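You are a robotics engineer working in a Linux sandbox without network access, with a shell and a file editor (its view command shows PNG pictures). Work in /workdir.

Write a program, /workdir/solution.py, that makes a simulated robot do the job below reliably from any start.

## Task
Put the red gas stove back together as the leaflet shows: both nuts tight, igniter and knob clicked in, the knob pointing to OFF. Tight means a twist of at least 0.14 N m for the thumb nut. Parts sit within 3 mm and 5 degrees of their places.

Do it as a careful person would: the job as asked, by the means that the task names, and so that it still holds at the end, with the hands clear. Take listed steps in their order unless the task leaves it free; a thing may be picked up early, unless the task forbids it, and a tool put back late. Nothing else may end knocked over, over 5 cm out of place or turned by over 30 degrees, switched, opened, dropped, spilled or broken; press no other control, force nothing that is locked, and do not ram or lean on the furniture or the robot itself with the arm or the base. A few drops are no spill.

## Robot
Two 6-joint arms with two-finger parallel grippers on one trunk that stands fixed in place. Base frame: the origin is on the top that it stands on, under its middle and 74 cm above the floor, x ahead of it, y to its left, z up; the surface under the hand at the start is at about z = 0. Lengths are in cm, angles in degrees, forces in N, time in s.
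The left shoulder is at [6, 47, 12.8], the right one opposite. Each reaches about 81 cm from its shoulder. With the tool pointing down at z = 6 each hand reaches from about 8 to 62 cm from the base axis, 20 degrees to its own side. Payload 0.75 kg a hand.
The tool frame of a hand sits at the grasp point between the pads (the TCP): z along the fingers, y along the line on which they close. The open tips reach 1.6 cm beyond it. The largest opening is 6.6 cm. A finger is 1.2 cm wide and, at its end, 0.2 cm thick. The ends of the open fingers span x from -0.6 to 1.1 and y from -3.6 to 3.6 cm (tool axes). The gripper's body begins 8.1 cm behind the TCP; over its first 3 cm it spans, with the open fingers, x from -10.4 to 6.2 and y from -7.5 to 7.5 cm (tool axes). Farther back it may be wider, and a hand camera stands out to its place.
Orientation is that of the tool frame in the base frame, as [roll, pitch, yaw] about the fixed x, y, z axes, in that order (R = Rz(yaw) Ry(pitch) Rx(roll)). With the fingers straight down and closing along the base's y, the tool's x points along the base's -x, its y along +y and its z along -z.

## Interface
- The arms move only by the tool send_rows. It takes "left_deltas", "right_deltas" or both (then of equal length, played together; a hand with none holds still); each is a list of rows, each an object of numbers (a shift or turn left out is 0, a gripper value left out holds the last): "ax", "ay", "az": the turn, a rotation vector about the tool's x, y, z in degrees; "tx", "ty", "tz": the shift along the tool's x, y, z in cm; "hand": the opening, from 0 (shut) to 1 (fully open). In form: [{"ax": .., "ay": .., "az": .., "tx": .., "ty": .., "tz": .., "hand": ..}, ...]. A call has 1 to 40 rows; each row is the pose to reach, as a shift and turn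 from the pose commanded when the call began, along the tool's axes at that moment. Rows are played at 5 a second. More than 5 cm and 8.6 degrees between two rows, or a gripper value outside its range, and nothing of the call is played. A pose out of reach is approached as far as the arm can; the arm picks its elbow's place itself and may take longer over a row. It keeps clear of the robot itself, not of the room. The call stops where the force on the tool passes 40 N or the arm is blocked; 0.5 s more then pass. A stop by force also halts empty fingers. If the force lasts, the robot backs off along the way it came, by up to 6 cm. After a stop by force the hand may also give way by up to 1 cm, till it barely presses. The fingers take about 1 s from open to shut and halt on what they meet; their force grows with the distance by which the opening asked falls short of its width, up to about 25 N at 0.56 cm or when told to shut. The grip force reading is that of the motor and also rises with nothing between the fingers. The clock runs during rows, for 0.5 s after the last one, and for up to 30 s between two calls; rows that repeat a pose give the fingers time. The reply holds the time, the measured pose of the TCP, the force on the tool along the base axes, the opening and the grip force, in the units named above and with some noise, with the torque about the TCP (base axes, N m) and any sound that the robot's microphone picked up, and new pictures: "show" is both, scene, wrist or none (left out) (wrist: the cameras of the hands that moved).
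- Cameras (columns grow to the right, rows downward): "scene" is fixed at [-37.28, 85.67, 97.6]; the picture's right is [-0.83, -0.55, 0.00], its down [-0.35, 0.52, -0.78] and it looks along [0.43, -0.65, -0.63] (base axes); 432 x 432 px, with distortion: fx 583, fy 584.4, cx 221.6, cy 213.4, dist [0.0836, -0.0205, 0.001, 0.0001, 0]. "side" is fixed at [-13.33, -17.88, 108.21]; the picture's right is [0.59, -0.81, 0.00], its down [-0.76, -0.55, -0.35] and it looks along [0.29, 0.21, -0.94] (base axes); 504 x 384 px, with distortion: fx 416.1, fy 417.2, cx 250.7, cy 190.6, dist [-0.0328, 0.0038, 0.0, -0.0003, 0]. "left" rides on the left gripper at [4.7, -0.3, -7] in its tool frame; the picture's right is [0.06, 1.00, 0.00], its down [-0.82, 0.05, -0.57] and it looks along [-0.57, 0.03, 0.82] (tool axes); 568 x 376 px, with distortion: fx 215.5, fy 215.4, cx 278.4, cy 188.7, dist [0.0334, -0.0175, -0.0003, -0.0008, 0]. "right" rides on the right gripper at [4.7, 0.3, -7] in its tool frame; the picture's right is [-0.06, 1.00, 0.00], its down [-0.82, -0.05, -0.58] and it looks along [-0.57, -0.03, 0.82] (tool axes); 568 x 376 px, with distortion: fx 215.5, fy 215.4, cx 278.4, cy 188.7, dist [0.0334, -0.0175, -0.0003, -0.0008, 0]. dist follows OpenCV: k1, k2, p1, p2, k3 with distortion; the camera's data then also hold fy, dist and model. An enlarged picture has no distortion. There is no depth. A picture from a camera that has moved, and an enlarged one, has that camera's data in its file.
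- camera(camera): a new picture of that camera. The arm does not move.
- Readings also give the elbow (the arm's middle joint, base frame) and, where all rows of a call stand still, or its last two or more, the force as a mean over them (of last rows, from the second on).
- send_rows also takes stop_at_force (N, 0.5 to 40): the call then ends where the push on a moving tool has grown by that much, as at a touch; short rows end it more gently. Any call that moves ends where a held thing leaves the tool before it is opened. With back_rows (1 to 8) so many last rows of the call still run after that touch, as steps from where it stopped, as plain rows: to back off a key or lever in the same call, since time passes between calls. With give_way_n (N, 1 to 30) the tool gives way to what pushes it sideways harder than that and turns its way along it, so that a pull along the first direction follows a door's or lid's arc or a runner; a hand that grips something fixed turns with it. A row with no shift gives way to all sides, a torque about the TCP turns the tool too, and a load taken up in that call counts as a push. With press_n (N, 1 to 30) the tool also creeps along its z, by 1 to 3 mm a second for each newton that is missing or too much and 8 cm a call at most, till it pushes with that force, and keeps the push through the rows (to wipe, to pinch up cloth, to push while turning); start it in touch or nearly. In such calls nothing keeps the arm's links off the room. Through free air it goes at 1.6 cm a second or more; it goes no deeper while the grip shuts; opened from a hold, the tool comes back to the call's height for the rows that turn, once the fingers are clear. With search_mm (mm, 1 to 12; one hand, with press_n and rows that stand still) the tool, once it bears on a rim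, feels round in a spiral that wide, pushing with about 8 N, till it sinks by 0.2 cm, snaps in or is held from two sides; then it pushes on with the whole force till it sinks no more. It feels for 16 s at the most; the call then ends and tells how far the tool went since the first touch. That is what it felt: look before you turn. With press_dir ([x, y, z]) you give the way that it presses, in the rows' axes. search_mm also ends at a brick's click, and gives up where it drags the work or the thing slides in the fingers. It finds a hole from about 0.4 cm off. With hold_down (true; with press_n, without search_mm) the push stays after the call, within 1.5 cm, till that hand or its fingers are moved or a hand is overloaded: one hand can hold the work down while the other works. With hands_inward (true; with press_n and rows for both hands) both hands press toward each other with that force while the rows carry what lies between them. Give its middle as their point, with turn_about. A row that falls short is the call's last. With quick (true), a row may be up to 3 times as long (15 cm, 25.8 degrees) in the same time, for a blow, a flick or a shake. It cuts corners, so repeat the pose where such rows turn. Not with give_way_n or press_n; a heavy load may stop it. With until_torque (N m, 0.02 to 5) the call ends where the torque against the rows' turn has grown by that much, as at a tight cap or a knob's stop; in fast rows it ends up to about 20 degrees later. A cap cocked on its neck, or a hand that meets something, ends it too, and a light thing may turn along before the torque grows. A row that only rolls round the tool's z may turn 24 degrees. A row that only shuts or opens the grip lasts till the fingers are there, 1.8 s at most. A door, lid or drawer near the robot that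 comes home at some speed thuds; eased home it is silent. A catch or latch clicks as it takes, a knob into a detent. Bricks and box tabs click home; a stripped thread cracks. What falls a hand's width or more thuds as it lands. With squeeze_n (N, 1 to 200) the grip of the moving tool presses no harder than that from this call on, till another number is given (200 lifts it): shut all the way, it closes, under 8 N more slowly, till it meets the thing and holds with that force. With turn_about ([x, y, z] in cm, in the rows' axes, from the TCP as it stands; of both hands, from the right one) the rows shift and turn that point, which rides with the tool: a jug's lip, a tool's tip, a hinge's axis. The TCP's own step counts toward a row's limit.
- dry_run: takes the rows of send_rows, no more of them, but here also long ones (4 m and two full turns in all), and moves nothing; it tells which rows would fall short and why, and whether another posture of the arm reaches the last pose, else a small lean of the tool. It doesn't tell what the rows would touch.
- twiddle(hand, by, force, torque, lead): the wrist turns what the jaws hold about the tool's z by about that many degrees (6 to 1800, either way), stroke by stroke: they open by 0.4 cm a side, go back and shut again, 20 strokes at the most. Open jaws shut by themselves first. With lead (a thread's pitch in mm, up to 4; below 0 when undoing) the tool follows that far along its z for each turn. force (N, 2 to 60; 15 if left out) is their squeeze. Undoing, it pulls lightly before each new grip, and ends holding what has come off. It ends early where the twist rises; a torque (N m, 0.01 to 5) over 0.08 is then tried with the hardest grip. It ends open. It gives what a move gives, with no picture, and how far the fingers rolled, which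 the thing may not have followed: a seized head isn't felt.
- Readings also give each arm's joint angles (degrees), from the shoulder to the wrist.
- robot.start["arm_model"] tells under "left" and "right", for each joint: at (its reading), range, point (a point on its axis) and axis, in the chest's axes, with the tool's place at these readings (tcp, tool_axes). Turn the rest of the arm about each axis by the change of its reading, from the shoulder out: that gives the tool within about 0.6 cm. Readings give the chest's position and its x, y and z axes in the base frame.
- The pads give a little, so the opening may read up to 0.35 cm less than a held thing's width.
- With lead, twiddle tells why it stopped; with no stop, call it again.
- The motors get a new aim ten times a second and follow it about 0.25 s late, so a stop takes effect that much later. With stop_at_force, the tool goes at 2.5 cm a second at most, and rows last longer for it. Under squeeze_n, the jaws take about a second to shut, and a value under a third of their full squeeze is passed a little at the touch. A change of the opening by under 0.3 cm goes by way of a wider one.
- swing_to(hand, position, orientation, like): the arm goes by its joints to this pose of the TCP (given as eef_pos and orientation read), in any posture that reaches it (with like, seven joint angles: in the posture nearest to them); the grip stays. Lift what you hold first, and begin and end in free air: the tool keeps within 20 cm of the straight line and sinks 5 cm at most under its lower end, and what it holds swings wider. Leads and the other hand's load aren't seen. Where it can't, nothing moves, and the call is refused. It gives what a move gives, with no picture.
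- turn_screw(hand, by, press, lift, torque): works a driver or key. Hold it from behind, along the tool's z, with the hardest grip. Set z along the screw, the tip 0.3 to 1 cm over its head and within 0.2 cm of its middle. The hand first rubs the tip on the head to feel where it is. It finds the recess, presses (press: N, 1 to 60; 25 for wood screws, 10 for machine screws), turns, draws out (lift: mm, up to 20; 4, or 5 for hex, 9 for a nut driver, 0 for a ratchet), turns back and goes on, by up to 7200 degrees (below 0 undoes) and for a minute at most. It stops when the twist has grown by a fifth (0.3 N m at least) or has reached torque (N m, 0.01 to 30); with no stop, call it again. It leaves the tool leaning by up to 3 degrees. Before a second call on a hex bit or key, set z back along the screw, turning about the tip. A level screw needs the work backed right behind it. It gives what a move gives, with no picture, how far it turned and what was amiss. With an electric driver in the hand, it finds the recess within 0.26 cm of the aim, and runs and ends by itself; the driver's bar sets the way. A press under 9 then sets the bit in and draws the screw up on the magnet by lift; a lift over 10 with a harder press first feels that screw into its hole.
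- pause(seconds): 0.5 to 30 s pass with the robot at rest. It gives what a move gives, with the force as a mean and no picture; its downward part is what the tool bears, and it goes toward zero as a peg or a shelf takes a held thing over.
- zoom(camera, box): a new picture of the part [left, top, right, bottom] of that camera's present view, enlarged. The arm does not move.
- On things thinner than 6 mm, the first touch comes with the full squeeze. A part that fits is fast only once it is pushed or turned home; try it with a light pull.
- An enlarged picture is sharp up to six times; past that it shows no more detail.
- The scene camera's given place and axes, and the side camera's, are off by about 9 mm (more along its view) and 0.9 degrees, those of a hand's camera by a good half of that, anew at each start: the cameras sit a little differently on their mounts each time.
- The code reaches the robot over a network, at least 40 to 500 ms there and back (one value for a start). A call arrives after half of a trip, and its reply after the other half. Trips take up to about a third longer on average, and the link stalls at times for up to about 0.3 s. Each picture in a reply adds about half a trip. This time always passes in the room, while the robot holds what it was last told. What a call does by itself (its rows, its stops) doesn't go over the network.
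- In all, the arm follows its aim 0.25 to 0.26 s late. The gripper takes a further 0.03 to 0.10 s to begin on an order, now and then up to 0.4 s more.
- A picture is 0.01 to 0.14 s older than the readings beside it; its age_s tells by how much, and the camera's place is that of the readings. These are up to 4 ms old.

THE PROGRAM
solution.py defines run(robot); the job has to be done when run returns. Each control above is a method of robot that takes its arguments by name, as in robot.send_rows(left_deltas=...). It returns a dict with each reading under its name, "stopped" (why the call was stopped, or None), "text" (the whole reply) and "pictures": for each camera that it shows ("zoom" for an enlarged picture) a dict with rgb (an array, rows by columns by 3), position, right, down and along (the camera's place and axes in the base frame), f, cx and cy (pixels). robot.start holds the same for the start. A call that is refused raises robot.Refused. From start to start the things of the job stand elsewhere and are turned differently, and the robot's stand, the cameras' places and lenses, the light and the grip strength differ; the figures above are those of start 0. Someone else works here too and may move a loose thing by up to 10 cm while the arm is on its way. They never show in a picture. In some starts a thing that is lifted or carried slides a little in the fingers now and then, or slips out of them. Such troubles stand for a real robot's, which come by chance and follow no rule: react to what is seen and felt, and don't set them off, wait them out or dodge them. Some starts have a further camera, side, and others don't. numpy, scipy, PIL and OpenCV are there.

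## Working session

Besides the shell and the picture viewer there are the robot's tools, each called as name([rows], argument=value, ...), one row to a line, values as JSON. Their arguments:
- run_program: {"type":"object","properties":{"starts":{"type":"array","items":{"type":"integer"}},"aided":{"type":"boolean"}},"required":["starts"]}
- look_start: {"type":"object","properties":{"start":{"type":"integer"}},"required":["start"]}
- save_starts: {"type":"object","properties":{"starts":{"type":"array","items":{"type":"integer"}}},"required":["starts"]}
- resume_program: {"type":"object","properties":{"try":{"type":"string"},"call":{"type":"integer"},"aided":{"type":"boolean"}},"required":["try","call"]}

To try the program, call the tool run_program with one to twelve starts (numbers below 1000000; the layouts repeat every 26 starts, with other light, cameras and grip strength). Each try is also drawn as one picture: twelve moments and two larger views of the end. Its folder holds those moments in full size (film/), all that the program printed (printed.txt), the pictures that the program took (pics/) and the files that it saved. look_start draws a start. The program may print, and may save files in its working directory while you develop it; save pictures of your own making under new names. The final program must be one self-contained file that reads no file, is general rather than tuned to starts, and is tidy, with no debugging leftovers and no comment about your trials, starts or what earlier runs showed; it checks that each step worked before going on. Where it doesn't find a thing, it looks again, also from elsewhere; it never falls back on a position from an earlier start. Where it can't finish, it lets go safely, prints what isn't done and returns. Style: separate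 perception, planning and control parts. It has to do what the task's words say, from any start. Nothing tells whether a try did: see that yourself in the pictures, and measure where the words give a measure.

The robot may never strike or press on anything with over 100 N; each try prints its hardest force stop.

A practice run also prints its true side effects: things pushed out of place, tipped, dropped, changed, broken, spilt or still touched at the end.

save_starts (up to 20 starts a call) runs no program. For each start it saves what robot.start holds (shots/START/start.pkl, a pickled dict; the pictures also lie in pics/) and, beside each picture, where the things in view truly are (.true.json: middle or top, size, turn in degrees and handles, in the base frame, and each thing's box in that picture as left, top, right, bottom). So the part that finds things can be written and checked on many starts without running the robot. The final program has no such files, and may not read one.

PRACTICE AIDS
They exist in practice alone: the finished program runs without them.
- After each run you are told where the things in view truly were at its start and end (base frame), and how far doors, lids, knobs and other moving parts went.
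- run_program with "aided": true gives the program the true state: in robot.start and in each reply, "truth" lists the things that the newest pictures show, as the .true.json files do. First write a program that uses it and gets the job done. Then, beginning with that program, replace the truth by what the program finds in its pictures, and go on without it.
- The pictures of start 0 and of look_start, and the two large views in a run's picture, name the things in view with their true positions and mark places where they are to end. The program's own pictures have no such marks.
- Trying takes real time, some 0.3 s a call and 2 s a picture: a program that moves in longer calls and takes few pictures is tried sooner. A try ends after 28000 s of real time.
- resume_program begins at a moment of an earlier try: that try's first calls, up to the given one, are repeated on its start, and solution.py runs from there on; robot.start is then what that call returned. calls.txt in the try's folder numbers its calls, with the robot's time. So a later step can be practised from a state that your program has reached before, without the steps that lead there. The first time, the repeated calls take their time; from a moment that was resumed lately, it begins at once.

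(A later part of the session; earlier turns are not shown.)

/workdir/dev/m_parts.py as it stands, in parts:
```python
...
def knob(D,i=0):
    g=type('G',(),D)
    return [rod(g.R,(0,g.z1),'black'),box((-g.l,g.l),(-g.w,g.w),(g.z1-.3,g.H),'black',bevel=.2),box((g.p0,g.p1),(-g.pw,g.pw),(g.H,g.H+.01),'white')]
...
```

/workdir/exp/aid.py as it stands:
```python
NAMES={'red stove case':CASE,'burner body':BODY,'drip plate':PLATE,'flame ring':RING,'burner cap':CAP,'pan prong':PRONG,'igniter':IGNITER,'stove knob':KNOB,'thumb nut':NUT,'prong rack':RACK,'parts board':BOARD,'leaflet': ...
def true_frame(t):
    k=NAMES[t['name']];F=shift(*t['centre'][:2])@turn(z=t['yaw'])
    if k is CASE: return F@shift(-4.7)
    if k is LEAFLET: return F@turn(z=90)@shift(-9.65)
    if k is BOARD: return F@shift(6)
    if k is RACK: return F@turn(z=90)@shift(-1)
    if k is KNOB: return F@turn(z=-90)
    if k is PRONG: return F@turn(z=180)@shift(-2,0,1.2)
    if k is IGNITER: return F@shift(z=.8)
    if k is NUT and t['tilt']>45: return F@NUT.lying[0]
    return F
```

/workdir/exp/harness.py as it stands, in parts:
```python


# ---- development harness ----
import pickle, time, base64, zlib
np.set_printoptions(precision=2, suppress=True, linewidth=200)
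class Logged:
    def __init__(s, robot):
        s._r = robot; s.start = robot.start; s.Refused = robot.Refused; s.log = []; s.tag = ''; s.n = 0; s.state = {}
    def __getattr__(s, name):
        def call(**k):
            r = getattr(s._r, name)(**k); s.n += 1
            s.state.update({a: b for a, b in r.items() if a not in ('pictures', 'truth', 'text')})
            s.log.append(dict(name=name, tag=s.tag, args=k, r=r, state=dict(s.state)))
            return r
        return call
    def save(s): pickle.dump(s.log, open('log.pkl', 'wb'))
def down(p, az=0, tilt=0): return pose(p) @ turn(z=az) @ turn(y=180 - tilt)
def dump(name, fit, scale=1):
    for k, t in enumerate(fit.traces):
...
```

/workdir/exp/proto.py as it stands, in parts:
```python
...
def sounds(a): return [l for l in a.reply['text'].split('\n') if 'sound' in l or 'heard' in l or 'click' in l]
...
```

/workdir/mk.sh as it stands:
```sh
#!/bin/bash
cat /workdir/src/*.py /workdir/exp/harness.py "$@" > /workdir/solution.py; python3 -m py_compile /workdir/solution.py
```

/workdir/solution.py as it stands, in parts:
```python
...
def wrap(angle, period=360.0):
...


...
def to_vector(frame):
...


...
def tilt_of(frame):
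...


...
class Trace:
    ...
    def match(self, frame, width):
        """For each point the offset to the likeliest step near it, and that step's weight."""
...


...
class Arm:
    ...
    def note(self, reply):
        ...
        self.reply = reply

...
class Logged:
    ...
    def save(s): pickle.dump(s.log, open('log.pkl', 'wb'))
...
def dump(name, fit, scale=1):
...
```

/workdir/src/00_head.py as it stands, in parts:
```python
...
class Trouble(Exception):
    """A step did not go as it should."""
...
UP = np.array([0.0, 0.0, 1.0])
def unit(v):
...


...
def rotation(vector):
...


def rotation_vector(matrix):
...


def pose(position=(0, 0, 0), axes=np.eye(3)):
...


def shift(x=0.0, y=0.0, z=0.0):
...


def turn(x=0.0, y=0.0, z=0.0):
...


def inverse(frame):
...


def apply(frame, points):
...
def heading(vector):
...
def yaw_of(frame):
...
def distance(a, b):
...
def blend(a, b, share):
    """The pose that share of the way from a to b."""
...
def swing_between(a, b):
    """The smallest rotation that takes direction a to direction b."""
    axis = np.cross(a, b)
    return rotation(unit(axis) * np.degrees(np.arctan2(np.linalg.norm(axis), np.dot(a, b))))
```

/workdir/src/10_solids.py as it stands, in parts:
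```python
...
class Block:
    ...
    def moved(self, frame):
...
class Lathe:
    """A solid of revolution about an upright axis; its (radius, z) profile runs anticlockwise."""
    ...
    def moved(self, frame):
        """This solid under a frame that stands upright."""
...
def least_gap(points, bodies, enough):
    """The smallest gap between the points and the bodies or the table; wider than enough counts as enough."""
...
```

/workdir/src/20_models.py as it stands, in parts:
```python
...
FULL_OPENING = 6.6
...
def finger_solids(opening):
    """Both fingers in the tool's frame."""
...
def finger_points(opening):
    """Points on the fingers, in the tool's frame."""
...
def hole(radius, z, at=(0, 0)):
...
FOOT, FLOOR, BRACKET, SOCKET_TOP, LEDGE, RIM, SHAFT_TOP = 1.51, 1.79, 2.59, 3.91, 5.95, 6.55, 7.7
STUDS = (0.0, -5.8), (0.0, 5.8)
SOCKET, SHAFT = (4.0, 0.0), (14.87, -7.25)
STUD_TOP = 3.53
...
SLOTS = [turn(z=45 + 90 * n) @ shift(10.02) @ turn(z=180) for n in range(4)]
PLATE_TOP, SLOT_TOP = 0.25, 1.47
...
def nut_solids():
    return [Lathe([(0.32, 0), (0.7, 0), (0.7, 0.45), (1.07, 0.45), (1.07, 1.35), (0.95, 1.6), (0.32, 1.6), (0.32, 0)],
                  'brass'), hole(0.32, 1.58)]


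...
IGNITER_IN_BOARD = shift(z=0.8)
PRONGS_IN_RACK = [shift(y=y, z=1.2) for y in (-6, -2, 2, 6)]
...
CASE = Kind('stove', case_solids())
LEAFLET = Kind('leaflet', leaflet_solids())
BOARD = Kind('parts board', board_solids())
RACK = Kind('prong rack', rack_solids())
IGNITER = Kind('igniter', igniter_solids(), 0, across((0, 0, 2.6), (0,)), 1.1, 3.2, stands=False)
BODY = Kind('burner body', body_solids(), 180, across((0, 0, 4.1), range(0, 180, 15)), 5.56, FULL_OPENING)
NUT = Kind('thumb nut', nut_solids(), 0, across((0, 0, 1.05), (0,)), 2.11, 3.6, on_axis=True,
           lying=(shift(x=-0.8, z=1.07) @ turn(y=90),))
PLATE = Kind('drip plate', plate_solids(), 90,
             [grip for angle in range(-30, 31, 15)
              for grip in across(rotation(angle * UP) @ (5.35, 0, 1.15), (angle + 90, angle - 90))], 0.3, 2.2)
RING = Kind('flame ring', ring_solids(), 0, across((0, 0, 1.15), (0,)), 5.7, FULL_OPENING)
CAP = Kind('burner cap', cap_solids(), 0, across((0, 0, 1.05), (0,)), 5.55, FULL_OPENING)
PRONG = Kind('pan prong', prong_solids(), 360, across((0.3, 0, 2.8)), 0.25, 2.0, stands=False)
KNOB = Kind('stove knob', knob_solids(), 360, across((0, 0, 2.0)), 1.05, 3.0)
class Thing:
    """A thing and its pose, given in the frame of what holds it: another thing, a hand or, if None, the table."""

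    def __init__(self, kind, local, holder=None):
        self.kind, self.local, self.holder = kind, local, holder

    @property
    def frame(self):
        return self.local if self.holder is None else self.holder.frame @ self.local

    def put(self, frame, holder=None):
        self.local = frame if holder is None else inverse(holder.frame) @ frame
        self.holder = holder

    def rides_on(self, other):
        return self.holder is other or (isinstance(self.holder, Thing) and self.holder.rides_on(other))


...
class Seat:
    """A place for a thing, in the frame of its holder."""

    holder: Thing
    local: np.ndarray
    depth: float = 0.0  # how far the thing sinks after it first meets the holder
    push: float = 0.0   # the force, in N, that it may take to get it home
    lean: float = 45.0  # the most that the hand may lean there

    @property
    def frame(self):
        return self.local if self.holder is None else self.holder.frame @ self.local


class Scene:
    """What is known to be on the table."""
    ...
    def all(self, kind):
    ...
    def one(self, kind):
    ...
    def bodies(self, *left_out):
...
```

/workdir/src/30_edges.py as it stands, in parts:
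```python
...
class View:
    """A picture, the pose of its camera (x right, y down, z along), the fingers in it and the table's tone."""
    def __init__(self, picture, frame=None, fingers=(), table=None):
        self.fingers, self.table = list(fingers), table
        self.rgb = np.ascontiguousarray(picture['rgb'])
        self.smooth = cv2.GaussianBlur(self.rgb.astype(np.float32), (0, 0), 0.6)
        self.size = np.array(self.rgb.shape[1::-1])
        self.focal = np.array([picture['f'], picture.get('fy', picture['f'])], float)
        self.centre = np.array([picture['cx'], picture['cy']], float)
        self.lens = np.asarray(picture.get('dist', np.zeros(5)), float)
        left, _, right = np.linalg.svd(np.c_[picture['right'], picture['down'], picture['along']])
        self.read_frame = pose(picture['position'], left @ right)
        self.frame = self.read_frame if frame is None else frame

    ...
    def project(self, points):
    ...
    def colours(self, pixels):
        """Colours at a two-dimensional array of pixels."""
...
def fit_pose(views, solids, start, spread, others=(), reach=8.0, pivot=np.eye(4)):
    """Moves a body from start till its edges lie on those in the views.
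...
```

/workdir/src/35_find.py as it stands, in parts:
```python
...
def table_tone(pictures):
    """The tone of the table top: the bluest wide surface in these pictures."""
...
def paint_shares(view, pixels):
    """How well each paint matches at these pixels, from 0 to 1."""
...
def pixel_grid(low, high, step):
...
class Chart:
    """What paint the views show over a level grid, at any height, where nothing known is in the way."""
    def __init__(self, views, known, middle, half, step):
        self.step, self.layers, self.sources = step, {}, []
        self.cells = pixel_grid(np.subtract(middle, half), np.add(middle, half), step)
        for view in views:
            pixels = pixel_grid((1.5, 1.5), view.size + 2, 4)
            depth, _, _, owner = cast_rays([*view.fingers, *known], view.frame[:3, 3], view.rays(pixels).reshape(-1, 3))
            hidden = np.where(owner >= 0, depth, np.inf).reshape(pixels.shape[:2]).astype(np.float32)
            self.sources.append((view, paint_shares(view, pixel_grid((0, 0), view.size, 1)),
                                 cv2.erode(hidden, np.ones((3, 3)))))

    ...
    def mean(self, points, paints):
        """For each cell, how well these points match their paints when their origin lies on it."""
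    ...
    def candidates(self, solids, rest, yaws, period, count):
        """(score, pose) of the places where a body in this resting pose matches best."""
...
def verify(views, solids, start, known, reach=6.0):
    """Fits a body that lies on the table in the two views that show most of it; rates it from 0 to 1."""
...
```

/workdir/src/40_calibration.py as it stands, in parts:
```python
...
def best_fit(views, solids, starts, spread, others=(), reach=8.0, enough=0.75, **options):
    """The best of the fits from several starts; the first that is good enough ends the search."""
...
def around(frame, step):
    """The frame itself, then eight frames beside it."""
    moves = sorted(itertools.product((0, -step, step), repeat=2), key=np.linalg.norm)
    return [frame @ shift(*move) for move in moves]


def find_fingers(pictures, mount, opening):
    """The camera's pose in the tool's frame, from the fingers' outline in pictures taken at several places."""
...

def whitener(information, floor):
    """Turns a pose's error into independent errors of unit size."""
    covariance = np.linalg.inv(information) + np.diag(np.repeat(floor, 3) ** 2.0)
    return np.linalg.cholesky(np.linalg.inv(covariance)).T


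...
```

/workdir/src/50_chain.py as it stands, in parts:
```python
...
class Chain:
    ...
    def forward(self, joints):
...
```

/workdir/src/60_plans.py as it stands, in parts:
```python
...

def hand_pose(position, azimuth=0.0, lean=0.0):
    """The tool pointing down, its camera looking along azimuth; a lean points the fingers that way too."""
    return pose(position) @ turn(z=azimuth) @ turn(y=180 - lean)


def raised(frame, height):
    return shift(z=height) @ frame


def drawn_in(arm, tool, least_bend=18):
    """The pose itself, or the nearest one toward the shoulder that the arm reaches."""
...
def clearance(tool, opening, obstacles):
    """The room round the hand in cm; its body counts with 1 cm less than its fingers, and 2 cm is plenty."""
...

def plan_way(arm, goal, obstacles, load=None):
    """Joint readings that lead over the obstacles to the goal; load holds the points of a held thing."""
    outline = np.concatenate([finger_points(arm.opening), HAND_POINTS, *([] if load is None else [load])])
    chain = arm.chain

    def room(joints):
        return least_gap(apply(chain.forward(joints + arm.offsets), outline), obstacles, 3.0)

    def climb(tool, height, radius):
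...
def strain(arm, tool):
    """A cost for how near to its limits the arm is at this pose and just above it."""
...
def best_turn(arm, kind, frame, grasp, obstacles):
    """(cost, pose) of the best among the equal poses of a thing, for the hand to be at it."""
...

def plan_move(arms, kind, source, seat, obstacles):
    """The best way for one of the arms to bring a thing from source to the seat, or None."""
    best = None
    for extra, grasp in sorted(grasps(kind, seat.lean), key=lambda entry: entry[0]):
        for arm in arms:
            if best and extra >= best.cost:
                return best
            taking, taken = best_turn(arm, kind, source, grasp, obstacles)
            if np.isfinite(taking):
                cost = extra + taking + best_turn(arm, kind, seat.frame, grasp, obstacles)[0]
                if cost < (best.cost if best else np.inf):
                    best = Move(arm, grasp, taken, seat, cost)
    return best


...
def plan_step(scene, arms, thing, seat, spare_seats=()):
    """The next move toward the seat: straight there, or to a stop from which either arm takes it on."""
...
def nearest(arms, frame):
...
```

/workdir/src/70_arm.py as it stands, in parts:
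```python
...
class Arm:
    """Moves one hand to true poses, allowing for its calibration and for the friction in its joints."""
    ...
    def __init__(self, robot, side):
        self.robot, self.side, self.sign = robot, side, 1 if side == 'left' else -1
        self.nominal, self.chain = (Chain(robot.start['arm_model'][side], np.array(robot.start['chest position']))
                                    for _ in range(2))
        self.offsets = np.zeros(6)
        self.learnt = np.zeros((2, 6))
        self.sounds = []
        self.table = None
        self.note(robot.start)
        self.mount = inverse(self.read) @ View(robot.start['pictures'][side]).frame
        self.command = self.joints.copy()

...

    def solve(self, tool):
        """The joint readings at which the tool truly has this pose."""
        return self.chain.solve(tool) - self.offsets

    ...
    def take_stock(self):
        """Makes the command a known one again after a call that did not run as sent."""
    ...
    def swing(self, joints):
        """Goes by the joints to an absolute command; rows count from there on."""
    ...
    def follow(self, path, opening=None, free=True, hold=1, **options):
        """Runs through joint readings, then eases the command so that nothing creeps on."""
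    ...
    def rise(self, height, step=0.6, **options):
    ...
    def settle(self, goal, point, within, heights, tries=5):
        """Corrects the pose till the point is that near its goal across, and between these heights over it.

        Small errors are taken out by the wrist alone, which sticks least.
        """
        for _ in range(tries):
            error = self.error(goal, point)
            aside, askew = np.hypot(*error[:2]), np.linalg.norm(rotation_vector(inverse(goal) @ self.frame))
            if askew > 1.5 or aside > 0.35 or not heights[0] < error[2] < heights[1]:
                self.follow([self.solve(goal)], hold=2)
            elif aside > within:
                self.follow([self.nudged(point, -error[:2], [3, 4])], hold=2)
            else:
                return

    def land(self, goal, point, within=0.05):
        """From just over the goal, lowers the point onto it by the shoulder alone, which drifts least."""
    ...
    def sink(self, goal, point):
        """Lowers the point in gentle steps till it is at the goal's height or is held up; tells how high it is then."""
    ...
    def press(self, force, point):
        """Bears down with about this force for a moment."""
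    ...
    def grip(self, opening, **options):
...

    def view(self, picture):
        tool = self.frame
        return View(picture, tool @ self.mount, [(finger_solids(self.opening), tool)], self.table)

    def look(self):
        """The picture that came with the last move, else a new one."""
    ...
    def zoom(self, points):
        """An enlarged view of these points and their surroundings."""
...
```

View /workdir/view/a.png

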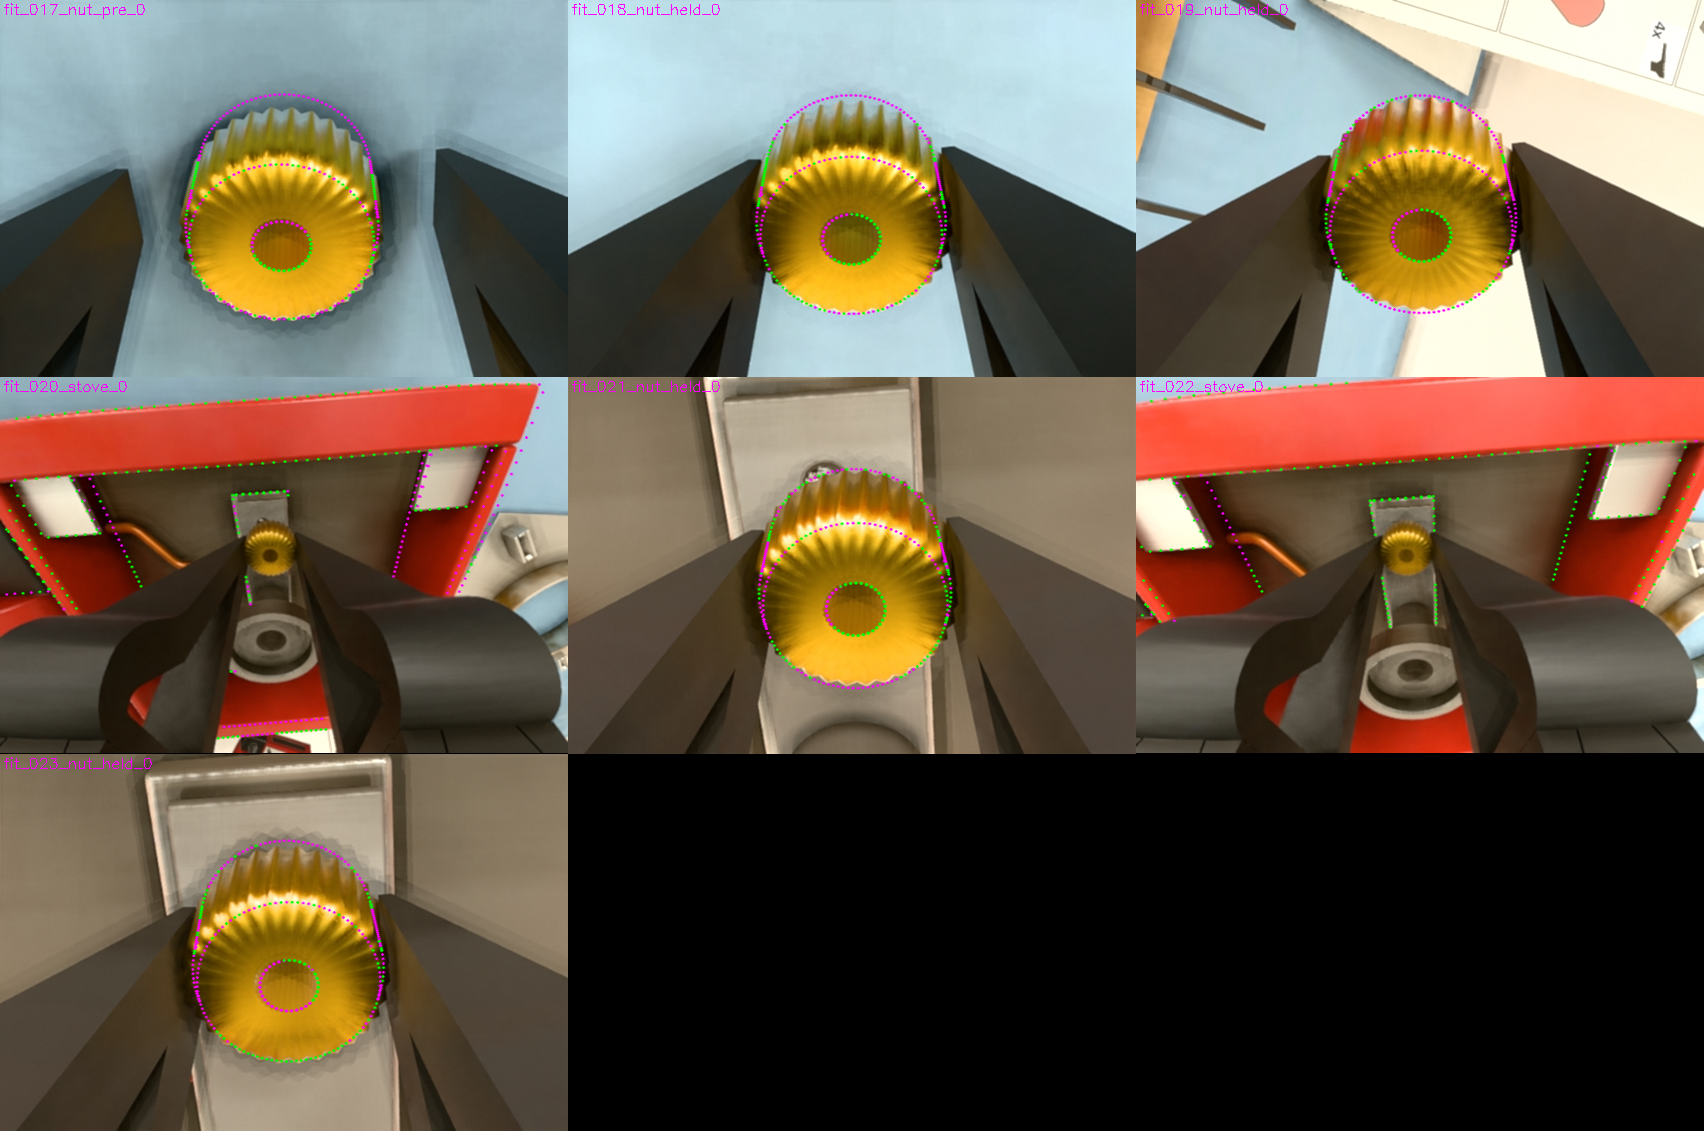

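```bash
cd /workdir && python3 - <<'E'
import re
def sub(f,a,b,n=1):
    s=open(f).read(); assert s.count(a)>=1,(f,a); open(f,'w').write(s.replace(a,b) if n==0 else s.replace(a,b,n))
sub('src/00_head.py','''    return rotation(unit(axis) * np.degrees(np.arctan2(np.linalg.norm(axis), np.dot(a, b))))
''','''    return rotation(unit(axis) * np.degrees(np.arctan2(np.linalg.norm(axis), np.dot(a, b))))


def levelled(frame):
    """The frame stood upright."""
    return pose(frame[:3, 3], swing_between(frame[:3, 2], UP) @ frame[:3, :3])


def slid(start, end):
    """The frame start, brought as near to end as shifts and turns about the vertical take it."""
    return pose(end[:3, 3], rotation(UP * rotation_vector(end[:3, :3] @ start[:3, :3].T)) @ start[:3, :3])


def angle_between(a, b):
    return float(np.linalg.norm(rotation_vector(inverse(a) @ b)))
''')
sub('src/40_calibration.py','return [frame @ shift(*move) for move in moves]','return [shift(*move) @ frame for move in moves]')
sub('src/20_models.py','''    return [Lathe([(0.32, 0), (0.7, 0), (0.7, 0.45), (1.07, 0.45), (1.07, 1.35), (0.95, 1.6), (0.32, 1.6), (0.32, 0)],
                  'brass'), hole(0.32, 1.58)]''','''    return [Lathe([(0.32, 0), (0.7, 0), (0.7, 0.6), (1.04, 0.6), (1.04, 1.55), (0.32, 1.6), (0.32, 0)], 'brass'),
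            hole(0.3, 1.6)]''')
sub('src/30_edges.py','''        self.fingers, self.table = list(fingers), table
''','''        self.fingers, self.table, self.shares = list(fingers), table, None
''')
sub('src/35_find.py','''            self.sources.append((view, paint_shares(view, pixel_grid((0, 0), view.size, 1)),
                                 cv2.erode(hidden, np.ones((3, 3)))))''','''            if view.shares is None:
                view.shares = paint_shares(view, pixel_grid((0, 0), view.size, 1))
            self.sources.append((view, view.shares, cv2.erode(hidden, np.ones((3, 3)))))''')
E
cat > src/45_sight.py <<'E'


# ======================================================================================
# Perception: keeping the scene up to date
# ======================================================================================

TABLE_TOP = (28, 0), (44, 72)  # middle and half size of where things may be


class Sight:
    """Finds things in views and keeps their poses in step with what the views show."""

    def __init__(self, scene):
        self.scene = scene

    def whole(self, thing):
        """The solids of a thing with all that rides on it, and the other bodies."""
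        riders = [other for other in self.scene.things if other.rides_on(thing)]
        solids = thing.kind.solids + [solid.moved(inverse(thing.frame) @ rider.frame)
                                      for rider in riders for solid in rider.kind.solids]
        return solids, self.scene.obstacles(thing, *riders)

    def rivals(self, views, thing, middle, half, count=4):
        """(quality, pose) of the likeliest places of a thing on this part of the table, the best first."""
        solids, others = self.whole(thing)
        kind, large = thing.kind, thing.kind.size > 30
        chart = Chart(views, others, middle, half, 1.0 if large else 0.5)
        found = []
        for rest in (np.eye(4), *kind.lying):
            period = kind.period if rest[2, 2] > 0.9 else 360
            yaws = (-10, 0, 10) if kind is LEAFLET else np.arange(0, period or 1, 10 if kind.size > 6 else 30)
            found += [verify(views, solids, place, others, 16 if large else 6)
                      for _, place in chart.candidates(solids, rest, list(yaws), period, count)]
        return sorted(found, key=lambda entry: -entry[0])

    def search(self, views, thing, middle=TABLE_TOP[0], half=TABLE_TOP[1], least=0.28):
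        """Looks for a thing on the table; tells whether it is there."""
        quality, frame = self.rivals(views, thing, middle, half)[0]
        if quality < least:
            return False
        thing.put(shift(z=-frame[2, 3]) @ levelled(frame) if frame[2, 2] > 0.9 else frame)
        return True

    def fit(self, view, thing, across, height, tilt, yaw, reach=10.0, step=0.0):
        """Fits a resting thing, with these doubts about its pose; step spreads several starts."""
        solids, others = self.whole(thing)
        start = thing.frame
        spread = across, across, height, tilt, tilt, yaw if thing.kind.period or start[2, 2] < 0.9 else 0.01
        return best_fit([view], solids, around(start, step) if step else [start], spread, others, reach,
                        pivot=pose(thing.kind.middle * UP, start[:3, :3].T))

    def track(self, view, thing, across, height, tilt, yaw, least=0.4, **options):
        """Moves a resting thing to where the view shows it; tells whether it does show it there."""
        fit = self.fit(view, thing, across, height, tilt, yaw, **options)
        if fit.support < least or fit.points < 12:
            return False
        if thing.kind is CASE:
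            thing.put(fit.frame)
        else:
            thing.put(slid(thing.frame, fit.frame), thing.holder)
        return True

    def track_held(self, view, thing, least=0.35):
        """Corrects the pose of a thing in the hand, where it can slide and turn between the pads."""
        arm, start = thing.holder, thing.frame
        pivot = inverse(thing.local) @ pose(thing.kind.pad)
        solids, others = self.whole(thing)
        fit = fit_pose([view], solids, start, (0.1, 0.06, 0.1, 1.0, 1.5, 1.0), others, 12, pivot)
        if fit.support < 0.6:
            starts = [start @ pivot @ shift(x, 0, z) @ inverse(pivot) for x in (0, -0.3, 0.3) for z in (0, 0.3, 0.6)]
            wide = best_fit([view], solids, starts, (0.3, 0.06, 0.3, 1.5, 6.0, 1.5), others, 16, 0.6, pivot=pivot)
            if wide.support > fit.support + 0.1:
                fit = wide
        if fit.support >= least:
            thing.put(fit.frame, arm)
        return fit.support >= least

    def read_pointer(self, view, knob):
        """Turns the knob's pose by half a turn if its white mark is at the other end."""
        marks = [[(end * x, 0, 2.8) for x in np.linspace(0.5, 1.3, 9)] for end in (1, -1)]
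        ahead, behind = view.colours(view.project(apply(knob.frame, marks))).mean((1, 2))
        if behind > ahead:
            knob.local = knob.local @ turn(z=180)
E
cat > src/80_skills.py <<'E'


# ======================================================================================
# Control: looking round, taking and putting
# ======================================================================================

class Fitter:
    """Both arms at work on the scene."""

    def __init__(self, robot):
        self.arms = [Arm(robot, side) for side in ('left', 'right')]
        self.scene = Scene([arm.chain.shoulder for arm in self.arms])
        self.sight = Sight(self.scene)
        self.album = []

    # ---- going about ----

    def load(self, arm):
        return next((thing for thing in self.scene.things if thing.holder is arm), None)

    def go(self, arm, goal, **options):
        thing = self.load(arm)
        points = apply(thing.local, thing.kind.skin) if thing else None
        arm.follow(plan_way(arm, drawn_in(arm, goal), self.scene.obstacles(thing), points), **options)

    def park(self, arm):
        goal = outpost(arm, arm.sign * 15, 25, 22)
        if distance(arm.frame[:3, 3], goal[:3, 3]) > 3:
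            self.go(arm, goal)

    def call_up(self, arm):
        """Gets the other arm out of this one's way."""
        for other in self.arms:
            if other is not arm:
                self.park(other)

    # ---- looking round ----

    def snap(self, arm):
        """Adds the picture that came with the last move to the album."""
        self.album.append((arm, arm.joints.copy(), arm.reply['pictures'][arm.side]))

    def views(self, first=0):
        return [arm.view(picture, joints, FULL_OPENING) for arm, joints, picture in self.album[first:]]

    def survey(self):
        """Takes pictures all round each arm's stand."""
        for arm in self.arms:
            arm.swing(arm.solve(outpost(arm, arm.joints[0], 16, 28, -10)))
        for arm in self.arms:
            for bearing in (-85, -45, -5, 35):
                arm.follow([arm.solve(outpost(arm, arm.sign * bearing, 15, 33, 4))], FULL_OPENING, show='wrist')
                self.snap(arm)
            pictures = [picture for owner, _, picture in self.album if owner is arm]
            arm.table = table_tone(pictures)

    def calibrate(self, arm, stove):
        """Calibrates an arm on views of the stove; gives the stove's pose as this arm sees it."""
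        self.call_up(arm)
        guess, sightings = stove.frame, []
        offset = guess[:3, 3] - arm.chain.shoulder
        pictures = [picture for owner, _, picture in self.album if owner is arm]
        arm.mount = find_fingers(pictures, arm.mount, FULL_OPENING)[0]
        for back, height, lean, roll in CALIBRATION_POSES:
            goal = outpost(arm, heading(offset), np.hypot(*offset[:2]) - back, height, lean, roll)
            self.go(arm, backed_off(arm, goal, self.scene.obstacles()), show='wrist')
            self.snap(arm)
            pictures.append(self.album[-1][2])
            view = arm.look()
            fit = spot_stove(view, guess)
            if fit.support > 0.5:
                sightings.append((arm.joints.copy(), inverse(view.frame) @ fit.frame, fit))
                guess = shift(z=-fit.frame[2, 3]) @ levelled(fit.frame)
            if len(sightings) == 4:
                mount, finger_fit = find_fingers(pictures, arm.mount, FULL_OPENING)
                arm.offsets, arm.mount, guess, _ = calibrate(arm.chain, mount, finger_fit, sightings, guess)
                return levelled(guess)
        raise Trouble(f'the {arm.side} camera does not make out the stove')

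    def take_bearings(self):
        """Finds the stove and the leaflet, and calibrates both arms so that they agree on where the stove is."""
        stove, leaflet = Thing(CASE, np.eye(4)), Thing(LEAFLET, np.eye(4))
        views = self.views()
        for thing, middle, half in ((stove, (32, 0), (34, 40)), (leaflet, (52, 0), (24, 40))):
            self.sight.search(views, thing, middle, half, least=0)
            self.scene.things.append(thing)
        seen = [self.calibrate(arm, stove) for arm in self.arms]
        stove.put(blend(*seen, 0.5))
        for arm, frame in zip(self.arms, seen):
            arm.rebase(stove.frame @ inverse(frame))
        self.sight.search(self.views(), leaflet, (52, 0), (24, 40), least=0)

    def find_parts(self):
        """Finds the loose parts, the rack with the prongs and the board with the igniter."""
        views = self.views()
        for kind in (PLATE, RACK, BOARD, BODY, RING, CAP, KNOB, NUT, NUT):
            thing = Thing(kind, np.eye(4))
            contents = {RACK: [Thing(PRONG, place, thing) for place in PRONGS_IN_RACK],
                        BOARD: [Thing(IGNITER, IGNITER_IN_BOARD, thing)]}.get(kind, [])
            self.scene.things += [thing, *contents]
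            if not self.sight.search(views, thing):
                self.hunt(thing)

    def hunt(self, thing):
        raise Trouble(f'the {thing.kind.name} is nowhere to be seen')

    # ---- taking ----

    def hover(self, arm, thing, grasp):
        """Brings the open hand over a thing."""
        goal, gape = thing.frame @ grasp, thing.kind.gape
        height = headroom(apply(goal, finger_points(thing.kind.width / 2)), self.scene.bodies(), 1.5)
        self.go(arm, raised(goal, height), opening=gape, show='wrist')

    def check_on(self, arm, thing):
        """Corrects the pose of a thing under the hand; tells whether it is there."""
        view, root = arm.look(), thing.root
        if root.kind is CASE:
            found = self.track_stove(view)
        else:
            found = self.sight.track(view, root, 0.6, 0.15, 0.3, 8, step=0.6, least=0.5)
        if found and thing is not root:
            found = self.sight.track(view, thing, 0.1, 0.1, 0.3, 2, reach=4)
        if found and thing.kind is KNOB:
            self.sight.read_pointer(view, thing)
        return found

    def track_stove(self, view):
        stove = self.scene.one(CASE)
        stove.local = levelled(stove.local)
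        return self.sight.track(view, stove, 0.4, 0.2, 0.5, 1, reach=12, step=0.5, least=0.5)

    def look_round(self, arm, thing):
        """Looks for a thing near where it was last seen, from higher up."""
        root, place, views = thing.root, thing.root.frame[:3, 3], []
        offset = place - arm.chain.shoulder
        for back, height, lean, roll in SEARCH_POSES:
            goal = outpost(arm, heading(offset), max(np.hypot(*offset[:2]) - back, 15), height, lean, roll)
            self.go(arm, backed_off(arm, goal, self.scene.obstacles()), opening=FULL_OPENING, show='wrist')
            views.append(arm.look())
            if self.sight.search(views, root, place[:2], np.full(2, 14 + root.kind.size), least=0.33):
                return
        self.hunt(root)

    def take(self, thing, move):
        """Grasps a thing as planned and lifts it; gives False if it turns out to lie otherwise."""
        arm, kind = move.arm, thing.kind
        self.call_up(arm)
        thing.put(move.source, thing.holder)
        self.hover(arm, thing, move.grasp)
        if not self.check_on(arm, thing):
            self.look_round(arm, thing)
            return False
        if distance(thing.frame[:3, 3], move.source[:3, 3]) > 1.5 or angle_between(thing.frame, move.source) > 15:
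            return False
        arm.move(thing.frame @ move.grasp, 0.8)
        for _ in range(2):
            arm.settle(thing.frame @ move.grasp, kind.pad, 0.07, (-0.15, 0.15))
            self.sight.track(self.close_up(arm, thing), thing, 0.15, 0.1, 0.3, 2, least=0.3)
            error = arm.error(thing.frame @ move.grasp, kind.pad)
            if np.hypot(*error[:2]) < 0.13 and abs(error[2]) < 0.2:
                break
        arm.grip(0)
        if abs(arm.opening - kind.width) > 0.25:
            self.let_go(arm, kind)
            raise Trouble(f'the fingers did not close on the {kind.name}')
        thing.put(thing.frame, arm)
        thing.local[1, 3] += (thing.kind.pad - apply(thing.local, apply(move.grasp, kind.pad)))[1]
        arm.rise(headroom(apply(thing.frame, kind.skin), self.scene.bodies(thing), 1.0) + 0.5, 0.4)
        return True

    def close_up(self, arm, thing, *points):
        return arm.zoom(np.vstack([apply(thing.frame, thing.kind.skin), *points]))

    def let_go(self, arm, kind):
        arm.grip(kind.gape)
        tool = arm.frame
        height = headroom(apply(tool, finger_points(arm.opening)), self.scene.bodies(), 1.5)
        arm.rise(max(height, 3), show='wrist')

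    # ---- putting ----

    def put(self, arm, thing, seat):
        """Lowers the held thing into its seat; gives its height over the seat, where the hand still holds it."""
        kind, obstacles = thing.kind, self.scene.obstacles(thing)
        spin = inverse(seat.frame) @ best_turn(arm, kind, seat.frame, inverse(thing.local), obstacles)[1]

        def goal(height):
            return raised(seat.frame @ spin, height) @ inverse(thing.local)

        height = headroom(apply(seat.frame @ spin, kind.skin), self.scene.bodies(thing), 1.8)
        self.go(arm, goal(max(height, seat.depth + 2.5)), show='wrist')
        self.sight_seat(arm, thing, seat)
        for miss in PECKS:
            aim = shift(*miss)
            arm.move(aim @ goal(seat.depth + 0.45), 0.8, show='wrist')
            self.sight_seat(arm, thing, seat)
            foot = thing.local[:3, 3]
            arm.settle(aim @ goal(seat.depth + 0.45), foot, 0.2, (-0.2, 0.3))
            arm.land(aim @ goal(max(seat.depth - 0.3, 0)), foot)
            height = arm.sink(aim @ goal(0), foot)
            for force in (5, 10, 14, 20):
                if height < 0.15 and not seat.clicks or 'snap' in arm.reply['text']:
                    break
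                if force > 5 and not (seat.clicks and height < seat.depth - 0.25):
                    break
                arm.press(force, foot)
                height = arm.error(goal(0), foot)[2]
            if height < max(0.5 * seat.depth, 0.2):
                break
            arm.rise(0.4)
        return height

    def sight_seat(self, arm, thing, seat):
        """Measures the held thing and its seat anew."""
        if abs(arm.opening - thing.kind.width) > 0.3:
            raise Trouble(f'the {thing.kind.name} is no longer in the hand')
        view = arm.look()
        if seat.holder and not self.track_stove(view):
            raise Trouble('the stove is not where it was')
        if seat.holder and seat.holder.kind is PLATE:
            self.sight.track(view, seat.holder, 0.1, 0.05, 0.1, 0.7, reach=5)
        view = self.close_up(arm, thing, seat.frame[:3, 3])
        if not self.sight.track_held(view, thing):
            raise Trouble(f'the {thing.kind.name} does not lie in the hand as it should')

    def release(self, arm, thing, seat):
        """Lets go of a thing in its seat and measures where it is then."""
        thing.put(seat.frame @ levelled(inverse(seat.frame) @ thing.frame), seat.holder)
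        self.let_go(arm, thing.kind)
        return self.check_on(arm, thing)

    def bring(self, thing, seat, spare_seats=()):
        """Moves a thing to its seat, by way of a stop if need be; the hand still holds it there."""
        for _ in range(6):
            move = plan_step(self.scene, self.arms, thing, seat, spare_seats)
            if move is None:
                raise Trouble(f'no way to move the {thing.kind.name}')
            if self.take(thing, move):
                height = self.put(move.arm, thing, move.seat)
                if move.seat is seat:
                    return move.arm, height
                self.release(move.arm, thing, move.seat)
        raise Trouble(f'the {thing.kind.name} keeps getting away')
E
python3 - <<'E'
def sub(f,a,b,n=1):
    f='/workdir/'+f;s=open(f).read(); assert s.count(a)>=1,(f,a); open(f,'w').write(s.replace(a,b) if n==0 else s.replace(a,b,n))
sub('src/20_models.py','''    def put(self, frame, holder=None):''','''    @property
    def root(self):
        """The thing at the bottom of the stack."""
        return self.holder.root if isinstance(self.holder, Thing) else self

    def put(self, frame, holder=None):''')
sub('src/20_models.py','''    push: float = 0.0   # the force, in N, that it may take to get it home
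''','''    clicks: bool = False
''')
sub('src/60_plans.py','''def raised(frame, height):''','''def outpost(arm, bearing, radius, height, lean=0.0, roll=0.0):
    """A pose of the hand at this bearing and distance from the arm's stand."""
    place = arm.chain.shoulder * (1, 1, 0) + radius * rotation(bearing * UP)[:, 0] + height * UP
    return hand_pose(place, bearing + roll, lean)


def raised(frame, height):''')
sub('src/60_plans.py','''def plan_way(''','''def backed_off(arm, tool, obstacles):
    """The pose itself, or the nearest one toward the shoulder that is in reach and has plenty of room."""
    tool = drawn_in(arm, tool)
    inward = pose(unit((arm.chain.shoulder - tool[:3, 3]) * (1, 1, 0)) + 0.3 * UP)
    for _ in range(25):
        if clearance(tool, FULL_OPENING, obstacles) >= 2:
            break
        tool = inward @ tool
    return tool


def headroom(points, obstacles, room):
    """How far the points must rise to have that much room."""
    return next((height for height in np.arange(0, 9, 0.5) if least_gap(points + height * UP, obstacles, room) >= room), 9)


def plan_way(''')
sub('src/60_plans.py','''def hand_pose(''','''# Poses for looking at a place: (distance short of it, height, lean, roll).
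CALIBRATION_POSES = [(6, 20, 0, 0), (6, 19, 0, 75), (6, 19, 0, -75), (13, 15, 25, 0),
                     (10, 24, 8, 0), (8, 21, 10, 45), (8, 21, 10, -45)]
SEARCH_POSES = [(6, 20, 0, 0), (0, 22, 0, 90), (0, 22, 0, -90), (14, 26, 5, 0)]
# Where to aim beside a seat, one try after the other.
PECKS = [(0, 0), (0, 0), *(0.09 * rotation(angle * UP)[:2, 0] for angle in (0, 180, 90, 270))]


def hand_pose(''')
sub('src/70_arm.py','''    def view(self, picture):
        tool = self.frame
        return View(picture, tool @ self.mount, [(finger_solids(self.opening), tool)], self.table)
''','''    def view(self, picture, joints=None, opening=None):
        """A picture as a view, taken here and now or else at these readings."""
        tool = self.frame if joints is None else self.chain.forward(joints + self.offsets)
        return View(picture, tool @ self.mount, [(finger_solids(opening or self.opening), tool)], self.table)
''')
sub('src/70_arm.py','''    def solve(self, tool):
        """The joint readings''','''    def rebase(self, change):
        """Shifts the arm's idea of where it stands, and turns it about the vertical."""
        self.chain.shoulder = apply(change, self.chain.shoulder)
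        self.offsets[0] += yaw_of(change)

    def solve(self, tool):
        """The joint readings''')
sub('src/70_arm.py',"np.linalg.norm(rotation_vector(inverse(goal) @ self.frame))","angle_between(goal, self.frame)")
sub('src/40_calibration.py','''def whitener(''','''def spot_stove(view, guess):
    """Fits the empty stove in a view whose camera may be some degrees off."""
    spread = (2, 2, 2, 4, 4, 4)
    fit = best_fit([view], CASE.solids, around(guess, 1.2), spread, reach=16, enough=0.6)
    if fit.support < 0.55:
        chart = Chart([view], [], guess[:2, 3], (32, 32), 1.0)
        for _, place in chart.candidates(CASE.solids, np.eye(4), list(range(0, 360, 10)), 360, 3):
            rival = best_fit([view], CASE.solids, around(place, 1.2), spread, reach=16, enough=0.6)
            fit = max(fit, rival, key=lambda entry: entry.support)
    return fit


def whitener(''')
E
```

```text
(no output)
```

```bash
cd /workdir && sed -i "s/NUT = Kind('thumb nut', nut_solids(), 0, across((0, 0, 1.05), (0,))/NUT = Kind('thumb nut', nut_solids(), 0, across((0, 0, 1.25), (0,))/" src/20_models.py && python3 - <<'E'
def sub(f,a,b,n=1):
    f='/workdir/'+f;s=open(f).read(); assert s.count(a)>=1,(f,a); open(f,'w').write(s.replace(a,b) if n==0 else s.replace(a,b,n))
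sub('src/20_models.py','''    lean: float = 45.0  # the most that the hand may lean there
''','''    lean: float = 45.0  # the most that the hand may lean there
    rolls: tuple = ()   # if given, the hand's x must have one of these headings there, and room to roll on
''')
sub('src/60_plans.py','''def plan_move(''','''def best_seating(arm, kind, seat, grasp, obstacles):
    """(cost, pose) of the best way for a held thing to sit in its seat."""
    if not seat.rolls:
        return best_turn(arm, kind, seat.frame, grasp, obstacles)
    options = [seat.frame @ turn(z=angle - yaw_of(grasp)) for angle in seat.rolls]
    return min(((max(strain(arm, option @ grasp @ turn(z=roll)) for roll in (0, STROKE)), option) for option in options),
               key=lambda entry: entry[0])


def plan_move(''')
sub('src/60_plans.py','best_turn(arm, kind, seat.frame, grasp, obstacles)[0]','best_seating(arm, kind, seat, grasp, obstacles)[0]')
sub('src/60_plans.py','# Where to aim','STROKE = 90  # how far the hand turns a nut before it takes a new grip\n# Where to aim')
sub('src/80_skills.py','best_turn(arm, kind, seat.frame, inverse(thing.local), obstacles)[1]','best_seating(arm, kind, seat, inverse(thing.local), obstacles)[1]')
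E
cat > exp/watch.py <<'E'


# ---- development watch: logs fits, compares with truth ----
import sys, traceback
LOG=open('dev.txt','w');CUR={};NF=[0];FITS=[]
def log(*a): print('%4d %5.0f'%(CUR['R'].n,CUR['R'].state.get('time_s',0)),*a,file=LOG,flush=True)
def v2s(v): return '['+' '.join('%.2f'%x for x in v[:3])+'|'+' '.join('%.1f'%x for x in v[3:])+']'
def short(t): return t.kind.name.split()[-1]
def keep(name,fit,thing,start,others):
    NF[0]+=1
    for k,t in enumerate(fit.traces[:1]):
        im=t.view.rgb.copy(); uv=t.view.project(apply(fit.frame,t.points)); w=t.match(fit.frame,1.5)[1]
        for p,q in zip(uv,w): cv2.circle(im,tuple(int(round(c*16)) for c in p),12,(0,255,0) if q>.15 else (255,0,255),-1,cv2.LINE_AA,4)
        cv2.imwrite(f'fit_{NF[0]:03d}_{name}.jpg',im[:,:,::-1],[1,92])
        v=t.view;FITS.append(dict(n=NF[0],name=name,call=CUR['R'].n,rgb=v.rgb,focal=v.focal,centre=v.centre,lens=v.lens,frame=v.frame,fingers=[(distance(f[0].corners[:4].mean(0),f[2].corners[:4].mean(0))-.17,T) for f,T in v.fingers],start=start,fit=fit.frame,support=fit.support,things=[(o.kind.name,o.frame,o is thing,o.rides_on(thing)) for o in CUR['F'].scene.things]))
    return NF[0]
_fit=Sight.fit
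def fit_(s,view,thing,*a,**k):
    st=thing.frame;f=_fit(s,view,thing,*a,**k);n=keep(short(thing),f,thing,st,None)
    log('  fit',n,short(thing),'%.2f/%d'%(f.support,f.points),v2s(np.r_[f.frame[:3,3]-st[:3,3],rotation_vector(f.frame[:3,:3]@st[:3,:3].T)]),'z %.2f'%f.frame[2,3]);return f
Sight.fit=fit_
_th=Sight.track_held
def th_(s,view,thing,*a,**k):
    st=thing.frame;l0=thing.local.copy();ok=_th(s,view,thing,*a,**k);sol,oth=s.whole(thing)
    f=fit_pose([view],sol,thing.frame,(1e-3,)*6,oth,2);n=keep(short(thing)+'_held',f,thing,st,None);p=apply(inverse(l0),thing.kind.pad)
    log('  held',n,short(thing),ok,'%.2f/%d'%(f.support,f.points),v2s(np.r_[apply(thing.local,p)-thing.kind.pad,rotation_vector(thing.local[:3,:3]@l0[:3,:3].T)]));return ok
Sight.track_held=th_
_riv=Sight.rivals
def riv_(s,views,thing,*a,**k):
    r=_riv(s,views,thing,*a,**k);log('  rivals',short(thing),len(views),' '.join('%.2f(%.0f,%.0f,%.0f)'%(q,*f[:2,3],yaw_of(f)) for q,f in r[:4]));return r
Sight.rivals=riv_
def watch(cls,name,before=None,after=None):
    old=getattr(cls,name)
    def new(s,*a,**k):
        if before: log(name,before(s,*a,**k))
        r=old(s,*a,**k)
        if after: log('  '+name,after(s,r,*a,**k))
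        return r
    setattr(cls,name,new)
def e2s(a,goal,pt): return '[%.2f %.2f %.2f]'%tuple(a.error(goal,pt))
def snd(a): return ' '.join(l for l in a.reply['text'].splitlines() if l.startswith('heard'))
def lean_of(T): return 180-tilt_of(T)
watch(Fitter,'take',lambda s,t,m:f'{short(t)} {m.arm.side} lean {lean_of(m.grasp):.0f} cost {m.cost:.1f} to {short(m.seat.holder) if m.seat.holder else "table"}',lambda s,r,t,m:f'{r} width {m.arm.opening}')
watch(Fitter,'put',lambda s,a,t,seat:f'{short(t)} {a.side}',lambda s,r,a,t,seat:f'height {r:.2f} {a.sounds[-2:]}')
watch(Fitter,'release',None,lambda s,r,a,t,seat:f'{r} {v2s(to_vector(inverse(seat.frame)@t.frame))} {a.sounds[-2:]}')
watch(Fitter,'look_round',lambda s,a,t:short(t))
watch(Fitter,'calibrate',None,lambda s,r,a,st:f'{a.side} off {a.offsets.round(1)} {v2s(to_vector(r))}')
watch(Arm,'settle',None,lambda s,r,g,p,*a,**k:e2s(s,g,p))
watch(Arm,'land',None,lambda s,r,g,p,*a,**k:e2s(s,g,p)+snd(s))
watch(Arm,'sink',None,lambda s,r,g,p:e2s(s,g,p)+snd(s)+str(s.reply[s.side+'_ft_force']))
watch(Arm,'press',None,lambda s,r,f,p:f'{f} z {apply(s.frame,p)[2]:.2f} {snd(s)}')
_sp=spot_stove
def spot_stove(view,guess):
    f=_sp(view,guess);log('  spot %.2f'%f.support,v2s(to_vector(inverse(guess)@f.frame)));return f
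def extra_text(r): return ' | '.join(l for l in r['text'].splitlines() if not l.startswith(('left_','right_','chest','time_s')) and 'joints allow' not in l)
def finish(R):
    for e in R.log:
        for p in (e['r'].get('pictures') or {}).values():
            if not e['tag'].startswith('keep'): p.pop('rgb',None) if e['r'] is not R.start else None
    R.save();pickle.dump(FITS,open('fits.pkl','wb'))
def check_truth(F,R):
    T={}
    for r in [R.start]+[e['r'] for e in R.log]:
        for t in r.get('truth') or (): T[(t['name'],round(t['centre'][0]),round(t['centre'][1]))]=t
    T=[(NAMES[t['name']],true_frame(t)) for t in T.values() if t['name'] in NAMES]
    st=[f for k,f in T if k is CASE]
    if not st: return
    fix=F.scene.one(CASE).frame@inverse(st[0]);txt='stove '+v2s(to_vector(inverse(st[0])@F.scene.one(CASE).frame))
    for t in F.scene.things:
        if t.holder is None and t.kind is not CASE:
            c=[fix@f for k,f in T if k is t.kind]
            if not c: continue
            f=min(c,key=lambda f:distance(f[:2,3],t.frame[:2,3]));d=distance(f[:2,3],t.frame[:2,3]);a=wrap(yaw_of(f)-yaw_of(t.frame),t.kind.period or 1e-3)
            txt+=f' {short(t)} {d:.1f}/{a:.0f}'
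            if d>2.5 or abs(a)>15 and t.kind is not KNOB: txt+='!!';print('WRONG',short(t))
    log(txt)
E
cat > exp/j1.py <<'E'
def run(robot):
    R=Logged(robot);CUR['R']=R
    try:
        F=CUR['F']=Fitter(R);S=F.scene
        R.tag='keep';F.survey();F.take_bearings();F.find_parts();check_truth(F,R);R.tag=''
        stove=S.one(CASE)
        def fit_in(t,seat,spare=()):
            a,h=F.bring(t,seat,spare);ok=F.release(a,t,seat);print(short(t),'%.2f'%h,ok,end='; ');return a
        fit_in(S.one(IGNITER),Seat(stove,shift(*SOCKET,SOCKET_TOP-1.05),1.05,True))
        body=S.one(BODY);fit_in(body,Seat(stove,shift(z=BRACKET),.94))
        for nut,stud in zip(S.all(NUT),STUDS):
            seat=Seat(stove,shift(*stud,STUD_TOP-.3),.3,False,0,(135,-45))
            a,h=F.bring(nut,seat);z0=a.frame[2,3];T0=a.frame
            for k,by in enumerate((90,90,360,720,720,720,720)):
                if k==1 and stud[1]>0: continue
                q=a.joints;t0=a.reply['time_s']
                a.note(R.twiddle(hand=a.side,by=by,lead=1.0,torque=.2))
                log('twiddle',by,'dt %.1f'%(a.reply['time_s']-t0),(a.joints-q).round(1),'z %.2f'%(nut.frame[2,3]-stove.frame[2,3]),'w',a.opening,a.reply['stopped'],extra_text(a.reply))
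                a.look();R.log[-1]['tag']='keep_tw'
                if a.reply['stopped'] or 'twist' in a.reply['text'] and 'no ' not in a.reply['text']: break
            a.take_stock();log('stock',v2s(to_vector(inverse(T0)@a.frame)))
            seat=Seat(stove,shift(*stud,BRACKET+.26));nut.put(seat.frame,a);F.release(a,nut,seat)
        plate=S.one(PLATE);fit_in(plate,Seat(stove,shift(z=LEDGE-.1),.7))
        ring=S.one(RING);fit_in(ring,Seat(body,shift(z=4.3),.5));fit_in(S.one(CAP),Seat(ring,shift(z=1.24),.46))
        arm=nearest(F.arms,S.one(RACK).frame)
        slots=sorted([Seat(plate,s@shift(z=PLATE_TOP),1.22) for s in SLOTS],key=lambda x:-distance(x.frame[:3,3],arm.chain.shoulder))
        for k,t in enumerate(S.all(PRONG)): fit_in(t,slots[k],slots[k+1:])
        fit_in(S.one(KNOB),Seat(stove,shift(*SHAFT,RIM+.1)@turn(z=-90),1.05,True))
        for a in F.arms: F.park(a)
    except Exception as e:
        log(traceback.format_exc());print('FAILED',repr(e))
    finally: finish(R)
E
./mk.sh exp/aid.py exp/watch.py exp/j1.py && wc -l solution.py
```

```text
1870 solution.py
```

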